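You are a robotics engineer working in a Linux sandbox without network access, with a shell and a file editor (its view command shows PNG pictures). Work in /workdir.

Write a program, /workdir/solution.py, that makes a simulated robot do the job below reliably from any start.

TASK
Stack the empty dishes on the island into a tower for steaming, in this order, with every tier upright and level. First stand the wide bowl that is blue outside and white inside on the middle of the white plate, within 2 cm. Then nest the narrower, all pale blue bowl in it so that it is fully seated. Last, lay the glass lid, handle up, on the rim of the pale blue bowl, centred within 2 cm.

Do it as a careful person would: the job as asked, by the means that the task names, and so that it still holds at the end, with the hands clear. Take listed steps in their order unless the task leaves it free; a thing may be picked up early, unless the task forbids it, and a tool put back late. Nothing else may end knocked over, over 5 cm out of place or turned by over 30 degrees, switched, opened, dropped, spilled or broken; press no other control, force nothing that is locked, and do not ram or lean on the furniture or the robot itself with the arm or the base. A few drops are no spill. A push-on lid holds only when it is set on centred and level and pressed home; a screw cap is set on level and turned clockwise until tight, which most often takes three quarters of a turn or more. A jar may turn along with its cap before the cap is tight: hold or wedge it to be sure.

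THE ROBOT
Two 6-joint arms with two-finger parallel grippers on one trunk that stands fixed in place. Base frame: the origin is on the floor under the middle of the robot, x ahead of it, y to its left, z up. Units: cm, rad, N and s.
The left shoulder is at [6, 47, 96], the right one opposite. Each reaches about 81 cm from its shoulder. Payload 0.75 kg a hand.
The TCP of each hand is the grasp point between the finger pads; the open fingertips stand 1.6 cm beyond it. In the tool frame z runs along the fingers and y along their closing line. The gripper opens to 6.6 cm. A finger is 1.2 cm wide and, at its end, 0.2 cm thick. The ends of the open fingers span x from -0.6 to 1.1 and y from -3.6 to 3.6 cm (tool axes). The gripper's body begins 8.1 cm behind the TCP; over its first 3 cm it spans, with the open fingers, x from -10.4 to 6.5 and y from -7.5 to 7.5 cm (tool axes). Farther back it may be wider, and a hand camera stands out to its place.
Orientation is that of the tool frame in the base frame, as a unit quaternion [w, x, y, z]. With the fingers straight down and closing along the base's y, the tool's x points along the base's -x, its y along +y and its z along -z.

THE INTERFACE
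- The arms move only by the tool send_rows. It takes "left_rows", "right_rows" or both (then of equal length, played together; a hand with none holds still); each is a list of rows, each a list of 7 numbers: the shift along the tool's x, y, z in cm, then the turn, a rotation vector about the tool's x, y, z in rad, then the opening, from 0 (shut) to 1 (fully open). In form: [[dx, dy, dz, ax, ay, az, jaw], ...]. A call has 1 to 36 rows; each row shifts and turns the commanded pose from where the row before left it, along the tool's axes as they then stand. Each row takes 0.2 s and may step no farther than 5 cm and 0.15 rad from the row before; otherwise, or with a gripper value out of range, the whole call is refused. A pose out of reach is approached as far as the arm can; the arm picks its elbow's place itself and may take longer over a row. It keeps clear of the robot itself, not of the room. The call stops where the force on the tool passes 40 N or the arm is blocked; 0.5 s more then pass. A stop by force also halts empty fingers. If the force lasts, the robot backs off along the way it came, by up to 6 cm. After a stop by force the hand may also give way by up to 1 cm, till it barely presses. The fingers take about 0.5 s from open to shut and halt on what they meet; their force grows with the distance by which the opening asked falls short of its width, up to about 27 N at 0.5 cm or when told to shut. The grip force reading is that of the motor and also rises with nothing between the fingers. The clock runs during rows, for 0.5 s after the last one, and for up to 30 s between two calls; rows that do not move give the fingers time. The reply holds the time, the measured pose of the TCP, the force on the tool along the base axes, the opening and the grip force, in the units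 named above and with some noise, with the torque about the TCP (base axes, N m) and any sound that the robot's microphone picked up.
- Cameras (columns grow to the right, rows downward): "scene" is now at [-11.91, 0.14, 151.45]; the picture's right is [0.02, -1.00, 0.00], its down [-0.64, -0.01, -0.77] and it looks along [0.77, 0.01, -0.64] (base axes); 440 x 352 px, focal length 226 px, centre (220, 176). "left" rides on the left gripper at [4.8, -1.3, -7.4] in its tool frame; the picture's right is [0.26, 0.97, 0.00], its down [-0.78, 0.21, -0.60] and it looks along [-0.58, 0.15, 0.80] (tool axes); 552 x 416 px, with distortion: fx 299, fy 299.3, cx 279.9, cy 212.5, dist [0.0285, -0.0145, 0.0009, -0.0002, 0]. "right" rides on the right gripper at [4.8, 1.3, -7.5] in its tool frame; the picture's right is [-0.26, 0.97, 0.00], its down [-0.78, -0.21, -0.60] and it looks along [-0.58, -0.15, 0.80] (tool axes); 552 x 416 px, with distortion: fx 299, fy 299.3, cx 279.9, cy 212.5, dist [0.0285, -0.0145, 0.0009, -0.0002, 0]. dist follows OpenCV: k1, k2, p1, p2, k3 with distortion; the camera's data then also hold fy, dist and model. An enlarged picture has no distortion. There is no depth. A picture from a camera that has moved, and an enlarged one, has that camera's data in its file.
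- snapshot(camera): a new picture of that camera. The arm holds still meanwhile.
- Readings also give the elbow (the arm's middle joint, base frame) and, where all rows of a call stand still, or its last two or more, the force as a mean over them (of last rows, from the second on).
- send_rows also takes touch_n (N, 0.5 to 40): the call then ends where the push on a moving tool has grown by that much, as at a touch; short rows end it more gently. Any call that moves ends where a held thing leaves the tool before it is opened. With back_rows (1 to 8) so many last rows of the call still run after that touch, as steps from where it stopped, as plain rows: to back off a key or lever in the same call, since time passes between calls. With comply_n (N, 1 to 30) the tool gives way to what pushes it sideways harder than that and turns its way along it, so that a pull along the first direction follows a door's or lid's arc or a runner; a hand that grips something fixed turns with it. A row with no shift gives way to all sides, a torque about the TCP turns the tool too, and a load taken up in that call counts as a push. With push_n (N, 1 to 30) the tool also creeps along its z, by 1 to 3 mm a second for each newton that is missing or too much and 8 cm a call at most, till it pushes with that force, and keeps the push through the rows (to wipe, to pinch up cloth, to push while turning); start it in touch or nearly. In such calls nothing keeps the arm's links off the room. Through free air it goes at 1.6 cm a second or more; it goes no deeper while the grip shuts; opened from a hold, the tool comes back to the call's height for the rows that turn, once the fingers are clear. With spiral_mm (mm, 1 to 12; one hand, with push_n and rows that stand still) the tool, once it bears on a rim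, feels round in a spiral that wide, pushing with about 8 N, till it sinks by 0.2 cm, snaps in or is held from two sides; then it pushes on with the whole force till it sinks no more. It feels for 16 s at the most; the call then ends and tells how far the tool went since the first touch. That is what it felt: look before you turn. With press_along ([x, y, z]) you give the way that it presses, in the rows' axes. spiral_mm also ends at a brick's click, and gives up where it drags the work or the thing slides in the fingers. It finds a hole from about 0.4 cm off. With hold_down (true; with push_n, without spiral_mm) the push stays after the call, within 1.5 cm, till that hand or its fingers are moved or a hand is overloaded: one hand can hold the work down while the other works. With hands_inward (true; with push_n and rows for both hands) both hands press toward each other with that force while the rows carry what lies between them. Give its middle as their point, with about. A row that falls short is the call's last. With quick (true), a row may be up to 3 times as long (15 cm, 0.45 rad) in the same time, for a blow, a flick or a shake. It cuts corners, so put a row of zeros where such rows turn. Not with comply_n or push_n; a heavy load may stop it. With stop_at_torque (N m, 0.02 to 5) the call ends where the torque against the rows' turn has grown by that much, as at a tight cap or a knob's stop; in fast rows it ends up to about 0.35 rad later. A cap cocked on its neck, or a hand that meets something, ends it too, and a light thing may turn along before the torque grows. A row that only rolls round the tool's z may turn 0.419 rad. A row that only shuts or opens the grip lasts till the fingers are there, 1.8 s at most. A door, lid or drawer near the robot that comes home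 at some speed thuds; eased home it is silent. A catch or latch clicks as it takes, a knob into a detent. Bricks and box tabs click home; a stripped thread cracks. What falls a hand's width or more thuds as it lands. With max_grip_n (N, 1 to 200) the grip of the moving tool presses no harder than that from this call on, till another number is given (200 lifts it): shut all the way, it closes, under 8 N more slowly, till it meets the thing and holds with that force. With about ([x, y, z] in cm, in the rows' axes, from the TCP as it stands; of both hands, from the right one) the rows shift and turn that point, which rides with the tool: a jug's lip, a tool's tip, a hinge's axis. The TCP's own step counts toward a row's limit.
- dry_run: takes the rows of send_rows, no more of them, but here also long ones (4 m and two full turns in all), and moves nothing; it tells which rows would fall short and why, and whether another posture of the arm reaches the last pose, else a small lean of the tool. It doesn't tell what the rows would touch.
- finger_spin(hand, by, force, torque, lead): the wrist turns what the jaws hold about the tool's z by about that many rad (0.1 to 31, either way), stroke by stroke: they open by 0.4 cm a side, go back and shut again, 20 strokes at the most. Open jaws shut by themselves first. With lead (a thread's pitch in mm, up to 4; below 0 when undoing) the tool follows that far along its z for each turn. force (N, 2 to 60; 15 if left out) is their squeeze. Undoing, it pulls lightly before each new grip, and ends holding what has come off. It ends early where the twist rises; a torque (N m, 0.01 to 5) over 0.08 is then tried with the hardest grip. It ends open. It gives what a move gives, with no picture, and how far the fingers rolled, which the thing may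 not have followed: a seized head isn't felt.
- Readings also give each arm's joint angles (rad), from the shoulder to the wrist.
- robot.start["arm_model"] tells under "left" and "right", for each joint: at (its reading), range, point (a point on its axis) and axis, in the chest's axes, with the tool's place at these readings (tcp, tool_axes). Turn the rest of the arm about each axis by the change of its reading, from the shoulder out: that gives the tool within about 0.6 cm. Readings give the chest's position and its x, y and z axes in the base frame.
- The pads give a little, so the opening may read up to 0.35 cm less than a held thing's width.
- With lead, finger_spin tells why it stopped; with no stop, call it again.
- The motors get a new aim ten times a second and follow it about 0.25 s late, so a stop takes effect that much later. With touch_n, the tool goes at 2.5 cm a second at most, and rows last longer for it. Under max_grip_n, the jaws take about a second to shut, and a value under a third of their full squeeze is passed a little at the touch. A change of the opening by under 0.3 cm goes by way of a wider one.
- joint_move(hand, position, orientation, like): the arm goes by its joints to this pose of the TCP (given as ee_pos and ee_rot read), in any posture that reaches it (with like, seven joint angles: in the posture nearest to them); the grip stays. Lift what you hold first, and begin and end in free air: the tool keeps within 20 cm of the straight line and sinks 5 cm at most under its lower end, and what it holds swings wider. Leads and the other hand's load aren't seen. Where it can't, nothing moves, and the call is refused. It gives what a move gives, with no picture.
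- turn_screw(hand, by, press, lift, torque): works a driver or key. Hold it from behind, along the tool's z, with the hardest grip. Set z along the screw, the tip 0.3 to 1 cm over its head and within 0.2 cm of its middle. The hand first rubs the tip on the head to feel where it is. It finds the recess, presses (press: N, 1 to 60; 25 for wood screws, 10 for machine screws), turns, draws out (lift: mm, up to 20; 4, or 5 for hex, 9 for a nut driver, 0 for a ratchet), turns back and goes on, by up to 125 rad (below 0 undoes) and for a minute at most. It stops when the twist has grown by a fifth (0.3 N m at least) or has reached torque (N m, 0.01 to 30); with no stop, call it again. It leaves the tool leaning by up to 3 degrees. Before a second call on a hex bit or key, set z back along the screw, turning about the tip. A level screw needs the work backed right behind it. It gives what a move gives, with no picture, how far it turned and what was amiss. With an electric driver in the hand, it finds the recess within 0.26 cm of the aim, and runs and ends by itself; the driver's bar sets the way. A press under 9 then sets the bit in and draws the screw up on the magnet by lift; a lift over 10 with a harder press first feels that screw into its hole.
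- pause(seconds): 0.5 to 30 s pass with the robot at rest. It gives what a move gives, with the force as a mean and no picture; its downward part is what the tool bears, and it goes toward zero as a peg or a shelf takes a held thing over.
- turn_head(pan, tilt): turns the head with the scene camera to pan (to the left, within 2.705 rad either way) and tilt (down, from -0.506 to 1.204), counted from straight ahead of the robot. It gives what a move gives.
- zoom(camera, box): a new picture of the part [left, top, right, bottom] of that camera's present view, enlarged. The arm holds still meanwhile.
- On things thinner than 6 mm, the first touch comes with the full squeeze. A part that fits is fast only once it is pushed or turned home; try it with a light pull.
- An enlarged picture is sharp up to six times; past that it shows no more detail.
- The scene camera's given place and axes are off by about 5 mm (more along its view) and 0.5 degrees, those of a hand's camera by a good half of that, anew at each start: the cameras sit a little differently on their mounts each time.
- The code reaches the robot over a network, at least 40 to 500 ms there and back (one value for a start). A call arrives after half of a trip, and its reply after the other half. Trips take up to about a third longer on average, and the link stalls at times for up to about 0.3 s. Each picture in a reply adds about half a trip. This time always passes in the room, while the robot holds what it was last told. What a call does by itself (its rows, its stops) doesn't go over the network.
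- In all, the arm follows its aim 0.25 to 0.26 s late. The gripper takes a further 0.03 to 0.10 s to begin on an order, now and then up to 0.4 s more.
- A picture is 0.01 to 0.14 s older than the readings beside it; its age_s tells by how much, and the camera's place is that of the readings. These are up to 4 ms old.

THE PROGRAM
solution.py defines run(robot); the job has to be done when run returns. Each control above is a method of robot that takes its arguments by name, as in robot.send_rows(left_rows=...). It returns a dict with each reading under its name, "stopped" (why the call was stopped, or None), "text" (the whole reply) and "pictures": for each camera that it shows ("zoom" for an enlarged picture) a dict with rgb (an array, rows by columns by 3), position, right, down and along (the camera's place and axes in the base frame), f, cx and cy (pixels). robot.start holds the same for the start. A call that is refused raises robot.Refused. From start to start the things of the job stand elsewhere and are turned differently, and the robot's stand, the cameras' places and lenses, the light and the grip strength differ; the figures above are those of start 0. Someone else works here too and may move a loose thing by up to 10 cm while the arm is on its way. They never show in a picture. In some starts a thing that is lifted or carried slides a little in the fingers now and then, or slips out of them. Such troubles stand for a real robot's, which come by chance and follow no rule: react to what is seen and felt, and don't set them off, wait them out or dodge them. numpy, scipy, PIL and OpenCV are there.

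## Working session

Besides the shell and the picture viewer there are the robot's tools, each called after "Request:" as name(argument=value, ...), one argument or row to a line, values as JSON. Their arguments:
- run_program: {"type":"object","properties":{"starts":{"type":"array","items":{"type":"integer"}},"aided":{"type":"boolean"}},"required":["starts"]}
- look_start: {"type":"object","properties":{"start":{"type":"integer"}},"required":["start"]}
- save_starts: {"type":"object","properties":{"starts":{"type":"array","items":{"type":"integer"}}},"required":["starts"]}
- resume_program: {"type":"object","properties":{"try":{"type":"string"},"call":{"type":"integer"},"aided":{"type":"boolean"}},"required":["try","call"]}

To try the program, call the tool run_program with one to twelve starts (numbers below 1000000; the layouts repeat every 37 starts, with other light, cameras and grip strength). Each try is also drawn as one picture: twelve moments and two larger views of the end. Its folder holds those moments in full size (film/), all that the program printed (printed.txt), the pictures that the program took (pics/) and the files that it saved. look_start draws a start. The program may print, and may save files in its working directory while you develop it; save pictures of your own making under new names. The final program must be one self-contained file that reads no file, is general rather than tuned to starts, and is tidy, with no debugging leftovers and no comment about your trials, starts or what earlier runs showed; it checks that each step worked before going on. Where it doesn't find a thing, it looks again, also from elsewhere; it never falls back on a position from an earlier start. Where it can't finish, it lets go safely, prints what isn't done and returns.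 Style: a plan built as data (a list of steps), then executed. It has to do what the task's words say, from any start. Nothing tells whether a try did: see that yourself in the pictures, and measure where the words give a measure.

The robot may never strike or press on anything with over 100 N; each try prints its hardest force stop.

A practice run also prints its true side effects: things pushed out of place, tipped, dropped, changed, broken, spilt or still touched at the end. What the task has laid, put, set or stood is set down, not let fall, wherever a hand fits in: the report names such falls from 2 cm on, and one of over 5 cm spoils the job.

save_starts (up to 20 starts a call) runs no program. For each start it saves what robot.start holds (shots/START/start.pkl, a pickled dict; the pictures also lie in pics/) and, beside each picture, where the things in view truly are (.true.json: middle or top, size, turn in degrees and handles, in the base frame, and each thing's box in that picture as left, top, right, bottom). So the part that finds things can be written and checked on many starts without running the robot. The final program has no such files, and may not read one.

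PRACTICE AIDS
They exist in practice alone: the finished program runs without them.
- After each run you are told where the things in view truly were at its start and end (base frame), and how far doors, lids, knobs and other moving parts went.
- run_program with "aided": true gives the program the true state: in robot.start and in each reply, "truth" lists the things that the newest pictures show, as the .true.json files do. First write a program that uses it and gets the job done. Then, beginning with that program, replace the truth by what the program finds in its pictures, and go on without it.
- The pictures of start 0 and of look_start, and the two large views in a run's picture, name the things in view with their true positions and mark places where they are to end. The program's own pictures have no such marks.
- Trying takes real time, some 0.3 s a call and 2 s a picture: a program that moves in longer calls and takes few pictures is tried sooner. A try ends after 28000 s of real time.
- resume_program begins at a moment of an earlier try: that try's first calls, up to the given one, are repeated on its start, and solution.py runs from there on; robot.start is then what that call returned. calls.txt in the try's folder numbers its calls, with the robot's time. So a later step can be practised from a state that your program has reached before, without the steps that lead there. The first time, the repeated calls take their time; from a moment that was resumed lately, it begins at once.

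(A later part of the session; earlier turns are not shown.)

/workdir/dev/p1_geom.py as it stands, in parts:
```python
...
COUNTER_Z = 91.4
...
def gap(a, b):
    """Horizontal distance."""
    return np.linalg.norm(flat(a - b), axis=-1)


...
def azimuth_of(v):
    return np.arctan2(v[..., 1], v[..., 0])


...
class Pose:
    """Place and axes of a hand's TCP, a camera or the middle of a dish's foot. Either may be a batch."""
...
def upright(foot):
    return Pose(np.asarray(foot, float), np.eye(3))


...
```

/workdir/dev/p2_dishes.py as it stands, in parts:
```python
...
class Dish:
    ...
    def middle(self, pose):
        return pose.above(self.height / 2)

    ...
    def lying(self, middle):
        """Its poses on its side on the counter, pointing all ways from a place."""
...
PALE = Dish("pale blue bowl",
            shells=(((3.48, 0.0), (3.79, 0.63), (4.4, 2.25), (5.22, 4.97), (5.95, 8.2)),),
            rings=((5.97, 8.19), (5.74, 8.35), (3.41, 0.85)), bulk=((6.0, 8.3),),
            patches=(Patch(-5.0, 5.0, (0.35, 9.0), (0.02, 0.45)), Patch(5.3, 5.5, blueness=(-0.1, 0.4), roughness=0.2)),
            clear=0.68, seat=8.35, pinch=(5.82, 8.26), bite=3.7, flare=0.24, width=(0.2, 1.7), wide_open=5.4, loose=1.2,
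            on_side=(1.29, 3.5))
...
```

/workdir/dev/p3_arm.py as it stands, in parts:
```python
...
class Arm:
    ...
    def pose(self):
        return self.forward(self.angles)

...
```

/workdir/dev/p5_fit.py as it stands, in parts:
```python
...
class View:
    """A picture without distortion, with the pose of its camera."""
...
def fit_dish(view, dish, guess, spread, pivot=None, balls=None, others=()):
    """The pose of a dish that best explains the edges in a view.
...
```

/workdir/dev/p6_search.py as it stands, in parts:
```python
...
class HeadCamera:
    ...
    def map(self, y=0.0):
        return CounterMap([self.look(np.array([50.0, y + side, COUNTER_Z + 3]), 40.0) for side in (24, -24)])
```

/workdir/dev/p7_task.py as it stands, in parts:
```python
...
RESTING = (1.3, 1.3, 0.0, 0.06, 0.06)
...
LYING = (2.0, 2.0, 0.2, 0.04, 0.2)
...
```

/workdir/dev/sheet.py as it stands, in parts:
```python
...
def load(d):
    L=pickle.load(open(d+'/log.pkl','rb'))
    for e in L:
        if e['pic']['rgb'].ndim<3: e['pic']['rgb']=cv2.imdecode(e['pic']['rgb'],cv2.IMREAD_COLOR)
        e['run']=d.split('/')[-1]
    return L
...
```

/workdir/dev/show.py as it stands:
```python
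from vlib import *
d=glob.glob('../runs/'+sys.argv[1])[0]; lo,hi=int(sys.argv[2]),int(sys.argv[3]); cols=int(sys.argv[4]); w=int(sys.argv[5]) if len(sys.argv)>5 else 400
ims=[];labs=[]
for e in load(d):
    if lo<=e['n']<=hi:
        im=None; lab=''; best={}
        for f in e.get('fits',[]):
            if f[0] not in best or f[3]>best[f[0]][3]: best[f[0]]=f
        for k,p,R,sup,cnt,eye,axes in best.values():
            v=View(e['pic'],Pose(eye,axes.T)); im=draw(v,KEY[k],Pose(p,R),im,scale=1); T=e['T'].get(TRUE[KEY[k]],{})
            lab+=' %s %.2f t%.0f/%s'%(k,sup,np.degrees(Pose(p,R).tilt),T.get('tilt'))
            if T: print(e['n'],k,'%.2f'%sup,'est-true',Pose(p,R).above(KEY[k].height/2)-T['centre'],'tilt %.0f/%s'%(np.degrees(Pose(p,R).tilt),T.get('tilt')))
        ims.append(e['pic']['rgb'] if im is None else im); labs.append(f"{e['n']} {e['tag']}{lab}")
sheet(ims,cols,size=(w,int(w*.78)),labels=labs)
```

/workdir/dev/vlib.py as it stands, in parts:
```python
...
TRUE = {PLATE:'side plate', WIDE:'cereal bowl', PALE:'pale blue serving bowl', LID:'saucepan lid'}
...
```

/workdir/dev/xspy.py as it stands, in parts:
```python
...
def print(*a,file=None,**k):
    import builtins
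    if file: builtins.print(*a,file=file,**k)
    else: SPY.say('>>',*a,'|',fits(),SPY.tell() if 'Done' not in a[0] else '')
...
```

```bash
cd /workdir/dev; python3 q.py '037*' | sed -E 's/side\[.*(cere.*)/\1/' | cut -c1-215 | awk '$1=="=="{delete c} {k=$2 $3 $4 $5 $6 $7; if(c[k]++<3 || $1=="==") print}'
```

```text
== 037_start100 199 calls off [0.2, 0.0, 23.6] z [92.0, 92.85, 91.4] t0,0,0,0 grips 3 slides 0 {'take_pale': 1}
    132 pale l lean-60 b1.39>0.72/L40>51 set [0.4, 0.2, 0.3] t8
    184 glass lid: it has been moved | L0.70/189 cere[64.9 3.1 92. ]t0 pale[64.9 3.1 92.85]t0 sauc[ 78.2 -15.7 91.4]t0
    199 Stopped: no arm can take the glass lid where it has to go. Not done: lay the lid on the pale bowl. | cere[64.9 3.1 92. ]t0 pale[64.9 3.1 92.85]t0 sauc[ 79.9 -15.1 91.4]t0
== 037_start108 147 calls off [0.4, 0.1, 0.2] z [92.0, 92.85, 101.2] t0,0,0,0 grips 3 slides 0 
== 037_start111 257 calls off [1.1, 0.1, 0.4] z [92.0, 92.85, 101.2] t0,0,0,0 grips 5 slides 0 {'set_down_pale': 2, 'bring_sauc': 3}
    67 cere l lean55 b0.96>0.83/L47>50 set [0.1, -0.3, 0.3] t5
== 037_start112 341 calls off [0.5, 23.5, 44.9] z [92.0, 91.45, 91.4] t0,0,0,0 grips 3 slides 2 {'lift_pale': 1}
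    29 moved:wide
    110 pale blue bowl: it slipped out of the fingers | cere[66.4 10.2 92. ]t0 pale[58. 32.1 91.45]t0 sauc[ 69. -11.4 91.4]t0
    132 pale blue bowl: the hand's camera does not see it | P0.56/140 P0.37/146 P0.73/164 P0.48/163 cere[66.4 10.2 92. ]t0 pale[58. 32.1 91.45]t0 sauc[ 69. -11.4 91.4]t0
    152 pale blue bowl: the hand's camera does not see it | P0.60/139 P0.34/140 P0.72/164 P0.42/160 cere[66.4 10.2 92. ]t0 pale[58. 32.1 91.45]t0 sauc[ 69. -11.4 91.4]t0
    172 pale blue bowl: the hand's camera does not see it | P0.58/137 P0.33/141 P0.73/164 P0.44/165 cere[66.4 10.2 92. ]t0 pale[58. 32.1 91.45]t0 sauc[ 69. -11.4 91.4]t0
    341 Stopped: the pale blue bowl does not come to sit level and centred. Not done: nest the pale bowl in the wide bowl, lay the lid on the pale bowl. | cere[66.4 10.2 92. ]t0 pale[58. 32.1 91.45]t0 sauc[ 69. -11.
== 037_start122 323 calls off [0.4, 0.1, 0.4] z [92.0, 92.85, 101.2] t0,0,0,0 grips 8 slides 1 {'set_down_cere': 1, 'try_hold_sauc': 1, 'let_go_sauc': 2}
    38 wide blue and white bowl: it has slid in the fingers | C0.98/227 C0.97/236 cere[ 40.3 -16.7 91.7]t6 pale[48. 28.5 91.45]t0 sauc[ 64. -11.5 91.4]t0
    161 glass lid: it slipped out of the fingers | cere[54.8 8.2 92. ]t0 pale[54.7 8.1 92.85]t0 sauc[ 63.2 -11.6 91.4]t0
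    191 glass lid: it slipped out of the fingers | cere[54.8 8.2 92. ]t0 pale[54.7 8.1 92.85]t0 sauc[ 62.1 -12. 91.4]t0
    222 glass lid: it slipped out of the fingers | cere[54.8 8.2 92. ]t0 pale[54.7 8.1 92.85]t0 sauc[ 61.8 -12.6 91.4]t0
== 037_start126 220 calls off [0.5, 0.1, 0.1] z [92.0, 92.85, 101.2] t0,0,0,0 grips 5 slides 0 
    29 moved:wide
== 037_start132 259 calls off [0.5, 0.2, 0.4] z [92.0, 92.85, 101.2] t0,0,0,0 grips 5 slides 0 
    121 moved:pale
== 037_start133 356 calls off [0.4, 20.7, 49.4] z [92.0, 91.45, 91.4] t0,0,0,0 grips 1 slides 0 
    75 pale blue bowl: the hand's camera does not see it | P0.71/173 P0.37/139 P0.72/173 P0.43/117 P0.71/173 P0.36/97 cere[49.8 -9.2 92. ]t0 pale[43. 10.4 91.45]t0 sauc[ 61.5 -35.4 91.4]t0
    100 pale blue bowl: the hand's camera does not see it | P0.71/173 P0.17/246 P0.71/173 P0.19/140 P0.73/173 P0.18/121 cere[49.8 -9.2 92. ]t0 pale[43. 10.4 91.45]t0 sauc[ 61.5 -35.4 91.4]t0
    125 pale blue bowl: the hand's camera does not see it | P0.72/177 P0.24/172 P0.74/177 P0.17/143 P0.75/177 P0.33/140 cere[49.8 -9.2 92. ]t0 pale[43. 10.4 91.45]t0 sauc[ 61.5 -35.4 91.4]t0
    356 Stopped: the pale blue bowl does not come to sit level and centred. Not done: nest the pale bowl in the wide bowl, lay the lid on the pale bowl. | cere[49.8 -9.2 92. ]t0 pale[43. 10.4 91.45]t0 sauc[ 61.5 -35
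== 037_start137 261 calls off [0.6, 0.1, 0.4] z [92.0, 92.85, 101.2] t0,0,0,0 grips 5 slides 2 {'take_pale': 1}
    112 pale l lean-60 b1.38>0.63/L40>52 set [0.2, 0.0, 0.5] t11
== 037_start148 329 calls off [0.6, 0.1, 0.3] z [92.0, 92.85, 101.2] t0,0,0,0 grips 6 slides 3 {'set_down_pale': 1}
    66 moved:wide
    182 pale l lean-60 b1.43>0.82/L40>50 set [0.2, -0.1, 0.3] t11
```

```bash
cd /workdir/dev; grep -E "align|STOP|ASIDE" ../runs/037_start100/log.txt | cut -c1-150; grep -E "align|STOP|ASIDE" ../runs/037_start137/log.txt | cut -c1-150; python3 show.py 037_start133 56 97 4 330 | head -20
```

```text
20 6s ASIDE [46.  -4.  91.4] 5.711551046972291
24 16s   align    cere right cost 0.5 lean 10 bend 0.95>0.93/L42>43 bias [ 0.3  0.   0.1 -0.3 -0.6 -0.9] | C0.95/240 C0.89/293
68 58s ASIDE [46.  39.  91.4] 6.449811634878035
72 66s   align    cere left cost 5.0 lean 55 bend 1.12>0.76/L44>51 bias [-0.2  0.2  0.2  0.4 -1.1  2.3] | C0.95/263 C0.83/186
128 122s ASIDE [44.   8.  91.4] 6.935553934478889
132 130s   align    pale left cost 6.3 lean -60 bend 1.39>0.72/L40>51 bias [-0.4  0.2  0.4  0.7 -1.3  2.1] | P0.91/255 P0.91/258
147 146s   STOP take_pale stopped in row 2 (left hand): 
180 179s ASIDE [47.  -8.  91.4] 11.940041640348525
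199 196s ASIDE None inf
20 7s ASIDE [47.  -4.  91.4] 4.876398421925916
24 21s   align    cere right cost 0.5 lean 0 bend 1.01>0.88/L41>43 bias [ 0.7  0.2  0.1 -0.9 -0.4 -2. ] | C0.95/229 C0.94/281
63 65s ASIDE [47.  40.  91.4] 5.610448479558235
67 75s   align    cere left cost 4.8 lean 55 bend 1.03>0.78/L46>51 bias [-0.2  0.3  0.2  0.9 -0.7  3.3] | C0.99/252 C0.93/188
108 121s ASIDE [46.  12.  91.4] 7.568045614541461
112 131s   align    pale left cost 7.4 lean -60 bend 1.38>0.63/L40>52 bias [-0.   0.3  0.2  0.8 -0.9  2.5] | P0.91/255 P0.82/255
127 149s   STOP take_pale stopped in row 2 (left hand): 
165 193s ASIDE [ 49.  -12.   91.4] 15.800410309997314
169 202s   align    sauc right cost 6.4 lean -65 bend 0.67>0.96/L53>44 bias [ 0.9  0.2  0.1 -0.8 -0.8 -0.3] | L0.76/205 L0.82/316
214 263s ASIDE [53.  26.  91.4] 12.985989447670402
218 273s   align    sauc left cost 10.0 lean -70 bend 0.78>0.51/L52>52 bias [-0.5  0.2  0.2  1.1 -1.5  1.6] | L0.74/306 L0.74/319
57 side 0.89 est-true [ 0.54  0.13 -0.  ] tilt 0/0
58 cere 0.98 est-true [ 0.29  0.14 -0.  ] tilt 1/0
59 pale 0.77 est-true [-0.03  0.19  0.1 ] tilt 75/0
60 sauc 0.83 est-true [ 0.73 -0.03 -0.  ] tilt 1/0
66 pale 0.71 est-true [-0.02  0.19  0.1 ] tilt 75/0
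71 pale 0.72 est-true [-0.01  0.19  0.1 ] tilt 75/0
75 pale 0.71 est-true [-0.02  0.19  0.1 ] tilt 75/0
81 side 0.91 est-true [ 0.53  0.13 -0.  ] tilt 0/0
82 cere 0.98 est-true [ 0.29  0.13 -0.  ] tilt 1/0
83 pale 0.70 est-true [0.01 0.23 0.05] tilt 75/0
84 sauc 0.82 est-true [ 0.73 -0.03 -0.  ] tilt 1/0
90 pale 0.71 est-true [0.   0.24 0.05] tilt 75/0
95 pale 0.71 est-true [0.   0.25 0.05] tilt 75/0
```

View /workdir/pics/z.png

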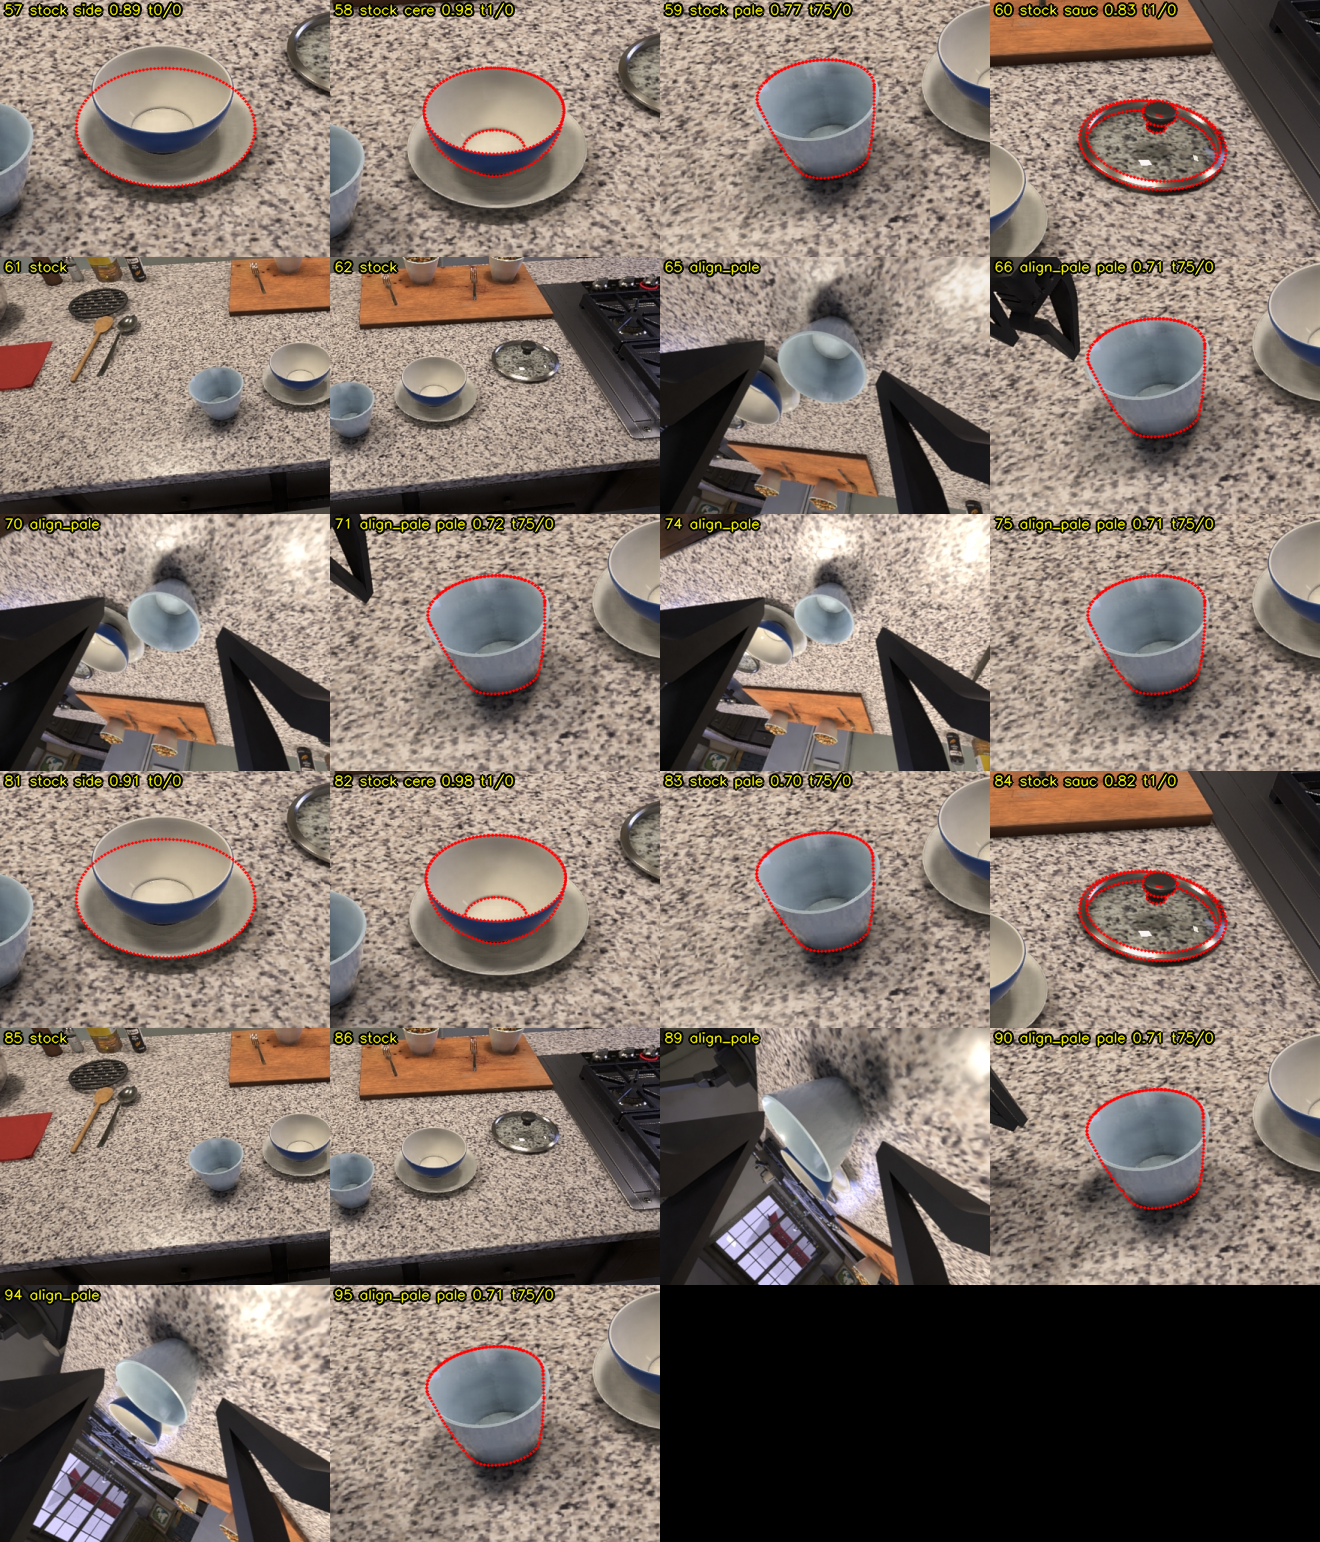

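```bash
cd /workdir/dev; cat > t_riv.py <<'EOF'
from vlib import *
from multiprocessing import Pool
def job(d):
    try: L=load(d)
    except Exception: return []
    seen=set(); out=[]
    for e in L:
        T=e['T'].get(TRUE[PALE]); fs=[f for f in e.get('fits',[]) if f[0]=='pale']
        if e['tag']!='stock' or not T or not fs or abs(fs[0][5][0])>15: continue
        mid=np.array(T['centre'],float); key=tuple((mid/3).round())
        if key in seen or mid[2]>96.5 or gap(fs[0][1],mid)>6: continue
        seen.add(key); f=fs[0]; v=View(e['pic'],Pose(f[5],f[6].T))
        up=fit_dish(v,PALE,upright([*mid[:2],COUNTER_Z]),RESTING); up=max(up,fit_dish(v,PALE,up.pose,RESTING),key=lambda f:f.support)
        ray=azimuth_of(mid-v.eye)
        qs=[q for q in PALE.lying(mid) if (T.get('tilt') or 0)>50 or np.cos(azimuth_of(q.R[:,2])-ray)>0.6]
        ly=max([fit_dish(v,PALE,q,LYING,PALE.middle(q)) for q in qs],key=lambda f:f.support)
        out.append((d[-12:],e['n'],T.get('tilt') or 0,up.support,up.count,ly.support,ly.count,np.degrees(up.pose.tilt)))
    return out
if __name__=='__main__':
    R=sum(Pool(2).map(job,sorted(glob.glob('../runs/03[2-7]_*'))),[]); pickle.dump(R,open('/tmp/riv.pkl','wb'))
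    U=[r for r in R if r[2]<50]; Ly=[r for r in R if r[2]>50]
    print(len(U),'upright; worst:')
    for r in sorted(U,key=lambda r:r[3]-r[5])[:8]: print(r[0],r[1],'up %.2f/%d ly %.2f/%d t%.0f'%r[3:])
    print('lying')
    for r in sorted(Ly,key=lambda r:r[5]-r[3])[:8]: print(r[0],r[1],'up %.2f/%d ly %.2f/%d t%.0f'%r[3:])
EOF
time python3 t_riv.py
```

```text
64 upright; worst:
033_start114 9 up 0.75/302 ly 0.75/186 t1
/032_start26 9 up 0.87/285 ly 0.86/183 t2
035_start121 9 up 0.87/305 ly 0.86/187 t1
/032_start63 9 up 0.78/279 ly 0.76/184 t1
033_start100 9 up 0.90/257 ly 0.87/164 t1
037_start100 9 up 0.90/257 ly 0.87/164 t1
033_start111 9 up 0.91/219 ly 0.87/142 t1
032_start102 9 up 0.88/317 ly 0.83/185 t1
lying
035_start124 108 up 0.44/308 ly 0.77/195 t2
036_start131 103 up 0.58/285 ly 1.00/183 t13
035_start120 111 up 0.44/334 ly 0.87/334 t4
035_start123 105 up 0.44/351 ly 0.87/339 t6
036_start124 108 up 0.35/321 ly 0.81/190 t6
035_start128 99 up 0.45/361 ly 0.94/336 t4
036_start108 114 up 0.51/312 ly 1.00/189 t3
035_start119 93 up 0.21/308 ly 0.86/255 t2
real	0m47.220s
user	1m31.031s
sys	0m1.579s
```

```bash
cd /workdir; ls; ls dev; wc -l dev/p*.py solution.py
```

```text
dev
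dev_018
dev_033
pics
runs
shots
solution.py
start0
a4.py
a5.py
base.py
bench.py
bench2.py
brief.py
build.sh
cal.py
e1.py
e2.py
e3.py
e4.py
ed.py
p1_geom.py
p2_dishes.py
p3_arm.py
p3_arm_old.py
p3_arm_stairs.py
p4_plan.py
p5_fit.py
p6_search.py
p7_task.py
q.py
reach.py
sheet.py
show.py
t_aside.py
t_col.py
t_far.py
t_fit.py
t_fit2.py
t_lie.py
t_lie2.py
t_lie3.py
t_lie4.py
t_mom.py
t_plan.py
t_plan2.py
t_riv.py
t_sag.py
t_sup.py
v1.py
v10.py
v2.py
v3.py
v4.py
v5.py
v6.py
v7.py
v8.py
v9.py
vlib.py
x10.py
x10b.py
x11.py
x12.py
x13.py
x14.py
x15.py
x16.py
x16v.py
x17.py
x18.py
x5_aided.py
x6_task.py
x7.py
x8.py
x9.py
xspy.py
xstart.py
xtip.py
   106 dev/p1_geom.py
    83 dev/p2_dishes.py
   212 dev/p3_arm.py
   224 dev/p3_arm_old.py
   233 dev/p3_arm_stairs.py
   133 dev/p4_plan.py
   212 dev/p5_fit.py
    94 dev/p6_search.py
   438 dev/p7_task.py
  1356 solution.py
  3091 total
```

```bash
cd /workdir/dev; cat p1_geom.py p2_dishes.py p5_fit.py
```

```text
"""Stacks plate, wide bowl, pale bowl and glass lid into a tower for steaming.

Lengths are in cm and angles in rad, in the robot's base frame unless a name says otherwise.
"""
from dataclasses import dataclass
from functools import cached_property

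import cv2
import numpy as np
from scipy.spatial.transform import Rotation

UP = np.array([0.0, 0.0, 1.0])
COUNTER_Z = 91.4


# ---------------------------------------------------------------------------- geometry

def unit(v):
    return v / np.maximum(np.linalg.norm(v, axis=-1, keepdims=True), 1e-9)


def flat(v):
    return v * np.array([1.0, 1.0, 0.0])


def gap(a, b):
    """Horizontal distance."""
    return np.linalg.norm(flat(a - b), axis=-1)


def heading(azimuth, elevation=0.0):
    azimuth, elevation = np.broadcast_arrays(azimuth, elevation)
    return np.stack([np.cos(azimuth) * np.cos(elevation), np.sin(azimuth) * np.cos(elevation), np.sin(elevation)], -1)


def azimuth_of(v):
    return np.arctan2(v[..., 1], v[..., 0])


def circle(radius, height, count=120):
    return radius * heading(np.linspace(0, 2 * np.pi, count, endpoint=False)) + height * UP


def turn(vector):
    return Rotation.from_rotvec(vector).as_matrix()


def turn_vector(matrix):
    return Rotation.from_matrix(matrix).as_rotvec()


def axes_from(y, z):
    return np.stack([np.cross(y, z), y, z], -1)


@dataclass
class Pose:
    """Place and axes of a hand's TCP, a camera or the middle of a dish's foot. Either may be a batch."""
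    p: np.ndarray
    R: np.ndarray

    def __matmul__(self, other):
        return Pose(self.p + (self.R @ other.p[..., None])[..., 0], self.R @ other.R)

    def __getitem__(self, index):
        return Pose(self.p[index], self.R[index])

    def inverse(self):
        return Pose(-self.R.T @ self.p, self.R.T)

    def shifted(self, by):
        return Pose(self.p + by, self.R)

    def spun(self, yaw):
        """The same pose turned about its own z."""
        return Pose(self.p, self.R @ turn(np.multiply.outer(yaw, UP)))

    def points(self, local):
        return self.p[..., None, :] + local @ np.swapaxes(self.R, -1, -2)

    def above(self, height):
        """The point so far along its z."""
        return self.p + height * self.R[..., 2]

    def toward(self, other, share):
        """The pose at a share of the straight way to another pose."""
        share = np.asarray(share)[..., None]
        return Pose(self.p + share * (other.p - self.p), turn(share * turn_vector(other.R @ self.R.T)) @ self.R)

    def levelled(self):
        """The same pose with its z turned upright the shortest way."""
        about = np.cross(self.R[:, 2], UP)
        return Pose(self.p, turn(about / np.sinc(self.tilt / np.pi)) @ self.R)

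    @property
    def tilt(self):
        return np.arccos(np.clip(self.R[2, 2], -1, 1))


def upright(foot):
    return Pose(np.asarray(foot, float), np.eye(3))


def camera_pose(picture):
    axes = np.transpose([picture["right"], picture["down"], picture["along"]])
    return Pose(np.array(picture["position"], float), Rotation.from_matrix(axes).as_matrix())


# ---------------------------------------------------------------------------- the dishes

@dataclass(frozen=True)
class Patch:
    """A patch of a dish's surface, with the range of its colour as compared with the counter's stone."""
    radius: float              # toward the camera; away from it if negative
    height: float
    brightness: tuple = (0.0, 9.0)
    blueness: tuple = (-1.0, 1.0)
    roughness: float = 0.06


@dataclass(frozen=True)
class Dish:
    """A round dish. Its shape is given in pairs of radius and height above the foot."""
    name: str
    shells: tuple              # outlines of its opaque, convex parts, each from the bottom up
    rings: tuple               # circles that show as edges
    bulk: tuple                # cylinders that hold it, the widest first
    patches: tuple
    clear: float = 0.55        # share of its edges that a picture must bear out if it stands free
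    seat: float = 0.0          # height at which the next tier's foot rests in or on it
    pinch: tuple = ()          # top of the wall, or middle of the knob, that is gripped
    bite: float = 0.0          # how far down a wall the fingertips go at most
    flare: float = 0.0         # slant of the gripped wall
    width: tuple = ()          # least and greatest opening of fingers that hold it
    wide_open: float = 6.6     # opening of the fingers as they come
    loose: float = 6.6         # how much they open to leave it
    on_side: tuple = ()        # tilt and height of the foot's middle if it can lie on its side

    @property
    def radius(self):
        return self.bulk[0][0]

    @property
    def height(self):
        return self.bulk[-1][1]

    def radius_below(self, height):
        return max(radius for radius, level in self.shells[0] if level < height)

    def middle(self, pose):
        return pose.above(self.height / 2)

    def cylinders(self, pose):
        """Middle of the top, and radius, of upright cylinders that hold it at a pose."""
        slant = np.sin(pose.tilt)
        return [(flat(pose.above(height / 2)) + (pose.above(height)[2] + slant * radius) * UP,
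                 np.hypot(radius, slant * height / 2)) for radius, height in self.bulk]

    def lying(self, middle):
        """Its poses on its side on the counter, pointing all ways from a place."""
        if not self.on_side:
            return []
        tilt, height = self.on_side
        turns = [turn(azimuth * UP) @ turn([tilt, 0.0, 0.0]) for azimuth in np.radians(np.arange(0, 360, 30))]
        return [Pose(flat(middle - self.height / 2 * R[:, 2]) + (COUNTER_Z + height) * UP, R) for R in turns]


PLATE = Dish("white plate",
             shells=(((5.5, 0.0), (9.99, 1.81), (9.95, 1.95)),), rings=(), bulk=((10.0, 2.0),),
             patches=(Patch(6.5, 1.0, (0.6, 9.0), (-0.15, 0.12)), Patch(-3.0, 0.6, (0.6, 9.0), (-0.15, 0.12))),
             seat=0.6)
WIDE = Dish("wide blue and white bowl",
            shells=(((3.45, 0.05), (4.99, 1.67), (5.99, 2.76), (6.8, 4.04), (7.22, 5.32), (7.38, 6.77)),),
            rings=((7.35, 6.78), (3.46, 0.93)), bulk=((7.5, 6.8),),
            patches=(Patch(-6.5, 4.6, (0.5, 9.0), (-0.25, 0.15)), Patch(7.2, 5.3, blueness=(0.2, 1.0), roughness=0.2)),
            seat=0.85, pinch=(7.47, 6.78), bite=3.2, flare=0.3, width=(0.35, 2.2), wide_open=5.4, loose=2.2)
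PALE = Dish("pale blue bowl",
            shells=(((3.48, 0.0), (3.79, 0.63), (4.4, 2.25), (5.22, 4.97), (5.95, 8.2)),),
            rings=((5.97, 8.19), (5.74, 8.35), (3.41, 0.85)), bulk=((6.0, 8.3),),
            patches=(Patch(-5.0, 5.0, (0.35, 9.0), (0.02, 0.45)), Patch(5.3, 5.5, blueness=(-0.1, 0.4), roughness=0.2)),
            clear=0.68, seat=8.35, pinch=(5.82, 8.26), bite=3.7, flare=0.24, width=(0.2, 1.7), wide_open=5.4, loose=1.2,
            on_side=(1.29, 3.5))
LID = Dish("glass lid",
           shells=(((8.1, 0.0), (9.0, 0.79), (9.0, 0.95), (8.1, 1.48)), ((1.16, 3.2), (0.85, 4.3)),
                   ((1.58, 4.47), (1.94, 4.85), (2.01, 5.46), (1.69, 5.8))),
           rings=((8.21, 1.4), (8.05, 0.01)), bulk=((9.0, 1.6), (6.0, 3.0), (2.0, 5.8)),
           patches=(Patch(0.8, 5.8, (0.0, 0.85), roughness=0.2), Patch(5.0, 2.5, (0.35, 9.0), roughness=0.5)),
           pinch=(0.0, 5.1), width=(1.4, 4.6))
DISHES = (PLATE, WIDE, PALE, LID)


# ---------------------------------------------------------------------------- fitting a dish to a picture

class View:
    """A picture without distortion, with the pose of its camera."""

    def __init__(self, picture, camera):
        self.eye, self.axes = camera.p, camera.R.T
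        self.f, self.centre = picture["f"], np.array([picture["cx"], picture["cy"]])
        self.rgb = picture["rgb"].astype(np.float32)
        self.size = np.array(self.rgb.shape[1::-1])

    def depth(self, points):
        return (points - self.eye) @ self.axes[2]

    def pixels(self, points):
        local = (points - self.eye) @ self.axes.T
        return self.centre + self.f * local[..., :2] / np.maximum(local[..., 2:], 1e-3)

    def holds(self, points):
        pixels = self.pixels(points)
        return ((pixels > 2) & (pixels < self.size - 3)).all(-1) & (self.depth(points) > 1.5)

    @cached_property
    def gradients(self):
        return gradient_squares(self.rgb)

    @cached_property
    def stone(self):
        """Colour of the counter's speckled stone, the grainiest part of the picture."""
        grain = graininess(self.rgb)
        return np.median(self.rgb[grain >= np.percentile(grain, 75)], axis=0) + 1.0


def graininess(rgb):
    grey = rgb.mean(2)
    return cv2.medianBlur(np.minimum(8 * np.abs(grey - cv2.blur(grey, (5, 5))), 255).astype(np.uint8), 15)


def gradient_squares(rgb):
    """Squares and product (xx, xy, yy) of a picture's colour gradient."""
    smooth = cv2.GaussianBlur(rgb, (0, 0), 0.8)
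    gx, gy = (cv2.Sobel(smooth, cv2.CV_32F, *order, scale=1 / 8) for order in ((1, 0), (0, 1)))
    return np.dstack([(gx * gx).mean(2), (gx * gy).mean(2), (gy * gy).mean(2)])


def sample(image, pixels):
    grid = pixels.reshape(len(pixels), -1, 2).astype(np.float32)
    values = cv2.remap(image, grid, None, cv2.INTER_LINEAR)
    return values.reshape(pixels.shape[:-1] + image.shape[2:])


def hidden(points, eye, middles, radii):
    """Which points the balls hide from an eye."""
    rays = points - eye
    lengths = np.linalg.norm(rays, axis=-1)
    along = (middles - eye) @ np.swapaxes(rays / lengths[..., None], -1, -2)
    beside = ((middles - eye) ** 2).sum(-1)[..., None] - along ** 2
    return ((beside < radii[:, None] ** 2) & (along > 0) & (along < lengths[..., None, :] + radii[:, None])).any(-2)


def walled_off(points, eye, shells, pose):
    """Which points the shells of a dish at a pose hide from an eye."""
    rays = points[:, None] + np.arange(0.4, 30, 0.2)[:, None] * unit(eye - points)[:, None]
    local = (rays - pose.p) @ pose.R
    radius, height = np.hypot(local[..., 0], local[..., 1]), local[..., 2]
    walled = np.zeros(len(points), bool)
    for shell in shells:
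        radii, heights = np.transpose(shell)
        inside = radius < np.interp(height, heights, radii, left=0)
        walled |= (np.diff(inside) & (height[:, 1:] < heights[-1] + 0.1)).any(1)
    return walled


def behind(points, eye, others):
    """Which points any of some pairs of dish and pose hide from an eye."""
    return np.any([np.zeros(len(points), bool)] + [walled_off(points, eye, dish.shells, pose) for dish, pose in others], axis=0)


def edges(view, dish, pose, spacing=5.0):
    """Points of a dish that should show as edges, and the edges' directions in the picture."""
    eye_height = (view.eye - pose.p) @ pose.R[:, 2]
    loops = [(pose.points(circle(*ring)), [shell for shell in dish.shells if shell[-1][1] > min(ring[1] + 0.3, eye_height)])
             for ring in dish.rings]
    for number, shell in enumerate(dish.shells):
        body = pose.points(np.vstack([circle(*level) for level in shell]))
        hull = cv2.convexHull(view.pixels(body).astype(np.float32), returnPoints=False)[:, 0]
        loops.append((body[hull], dish.shells[number + 1:]))
    points, directions = [], []
    for loop, covers in loops:
        loop = np.vstack([loop, loop[:1]])
        pixels = np.clip(view.pixels(loop), -view.size, 2 * view.size)
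        run = np.r_[0, np.linalg.norm(np.diff(pixels, axis=0), axis=1).cumsum()]
        at = np.arange(0, run[-1], spacing)[:, None] + [-2, 0, 2]
        spots = np.stack([np.interp(at, run, axis, period=run[-1] or 1) for axis in loop.T], -1)
        spots = spots[view.holds(spots[:, 1]) & ~walled_off(spots[:, 1], view.eye, covers, pose)]
        points.append(spots[:, 1])
        directions.append(unit(view.pixels(spots[:, 2]) - view.pixels(spots[:, 0])))
    return np.vstack(points), np.vstack(directions)


def edge_profiles(view, pixels, along, across, reach):
    """How much the picture looks like an edge running `along`, and how steep it is, out to `reach` pixels across."""
    offsets = np.arange(-reach, reach + 1.0)[:, None, None] * across[:, None, None]
    xx, xy, yy = np.moveaxis(sample(view.gradients, pixels[:, None, None] + offsets
                                    + np.arange(-6, 7, 1.5)[:, None] * along[:, None, None]), -1, 0)
    nx, ny = across.T[:, :, None, None]
    steep = np.maximum(nx * nx * xx + 2 * nx * ny * xy + ny * ny * yy, 0)
    straight = (steep - 3 * (xx + yy - steep)) / (xx + yy + 2.0)
    return np.maximum(straight, -0.5).mean(-1), np.sqrt(steep).mean(-1)


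def summits(profiles):
    """Where the profiles have a maximum, and its exact offset from their middle."""
    before, here, after = profiles[:, :-2], profiles[:, 1:-1], profiles[:, 2:]
    offset = np.arange(here.shape[1]) - here.shape[1] // 2 + 0.5 * (before - after) / np.minimum(before - 2 * here + after, -1e-6)
    return (here > before) & (here >= after), offset


def edge_peaks(straight, steep):
    """Likely edges in the profiles: the profile's number, the offset in pixels and a weight.

    A border between smooth glaze and speckled stone of like colour is faint: it is straight without being the steepest.
    """
    weight = straight[:, 1:-1]
    sharp, sharp_at = summits(steep)
    faint, faint_at = summits(steep * np.maximum(straight, 0))
    faint &= cv2.dilate((sharp & (weight > 0.4)).astype(np.uint8), np.ones((1, 3))) == 0
    peaks = np.nonzero((sharp | faint) & (weight > 0.2))
    return peaks[0], np.where(sharp, sharp_at, faint_at)[peaks], weight[peaks]


@dataclass
class Fit:
    pose: Pose
    support: float             # share of the edges in view that the picture bears out
    count: int                 # number of edge points in view


def fit_dish(view, dish, guess, spread, pivot=None, balls=None, others=()):
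    """The pose of a dish that best explains the edges in a view.

    `spread` tells how far it may be from the guess: shifted in x, y, z and tilted about its own x, y round `pivot`.
    `balls` (an arm) and `others` (pairs of dish and pose) hide parts of it.
    """
    pivot = guess.p if pivot is None else pivot
    spread = np.array(spread, float) + 1e-4
    rng = np.random.default_rng(0)
    state = np.zeros(5)

    def posed(state):
        shift, tilt = np.split(state * spread, [3])
        R = turn(guess.R[:, :2] @ tilt)
        return Pose(pivot + shift + R @ (guess.p - pivot), R @ guess.R)

    for narrowing in (2.5, 1.0, 0.4, 0.0, 0.0):
        pose = posed(state)
        points, along = edges(view, dish, pose)
        seen = ~behind(points, view.eye, others)
        if balls is not None and len(points):
            seen &= ~hidden(points, view.eye, *balls)
        if seen.sum() < 15:
            return Fit(guess, 0.0, 0)
        points, along = points[seen], along[seen]
        across, pixels = along[:, ::-1] * [1, -1], view.pixels(points)
        local = pose.inverse().points(points)
        slopes = np.stack([((view.pixels(posed(state + 0.01 * d).points(local)) - pixels) * across).sum(1) / 0.01
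                           for d in np.eye(5)], 1)
        reach = int(np.clip(narrowing * np.percentile(np.linalg.norm(slopes, axis=1), 80), 5, 90))
        row, offset, weight = edge_peaks(*edge_profiles(view, pixels, along, across, reach))
        if len(row) < 15:
            return Fit(guess, 0.0, len(points))
        slack = 1.0 + reach / 25

        def agreement(steps):
            """For each step of the state and each peak, how well the peak fits."""
            return weight * np.exp(-0.5 * ((steps @ slopes[row].T - offset) / slack) ** 2)

        steps = np.zeros((1, 5))
        if narrowing:
            picks = rng.choice(len(row), (1500, 2 + (spread > 0.01).sum() // 2), p=weight / weight.sum())
            A = slopes[row[picks]]
            wanted = np.swapaxes(A, 1, 2) @ offset[picks][..., None] - 4 * state[:, None]
            steps = np.vstack([steps, np.linalg.solve(np.swapaxes(A, 1, 2) @ A + 4 * np.eye(5), wanted)[..., 0]])
        for keep in (20, 20, 20, 20, 1, 1):
            best = np.maximum.reduceat(agreement(steps), np.flatnonzero(np.diff(row, prepend=-1)), axis=1)
            steps = steps[np.argsort(1.5 * ((state + steps) ** 2).sum(1) - best.sum(1))[:keep]]
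            A = np.swapaxes(agreement(steps)[..., None] * slopes[row], 1, 2) / (3 * slack ** 2)
            steps = np.linalg.solve(A @ slopes[row] + np.eye(5), (A @ offset - state)[..., None])[..., 0]
        state = state + steps[0]
    borne_out = np.unique(row[(np.abs(slopes[row] @ steps[0] - offset) < 2.0) & (weight > 0.4)])
    return Fit(posed(state), len(borne_out) / len(points), len(points))


def looks_like(view, dish, pose, others=()):
    """Whether a view shows the colours of a dish at a pose, as far as `others` do not hide it."""
    arc = heading(azimuth_of((view.eye - pose.p) @ pose.R) + np.linspace(-0.7, 0.7, 25))
    for patch in dish.patches:
        points = pose.points(patch.radius * arc + patch.height * UP)
        points = points[view.holds(points)]
        if len(points) < 10:
            return False
        if behind(points, view.eye, others).mean() > 0.2:
            continue
        red, green, blue = (sample(view.rgb, view.pixels(points)) / view.stone).T
        brightness = (red + green + blue) / 3
        if not (patch.brightness[0] < np.median(brightness) < patch.brightness[1]
                and patch.blueness[0] < np.median((blue - red) / (blue + red + 0.02)) < patch.blueness[1]
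                and np.median(np.abs(np.diff(brightness))) < patch.roughness * np.median(brightness)):
            return False
    return True
```

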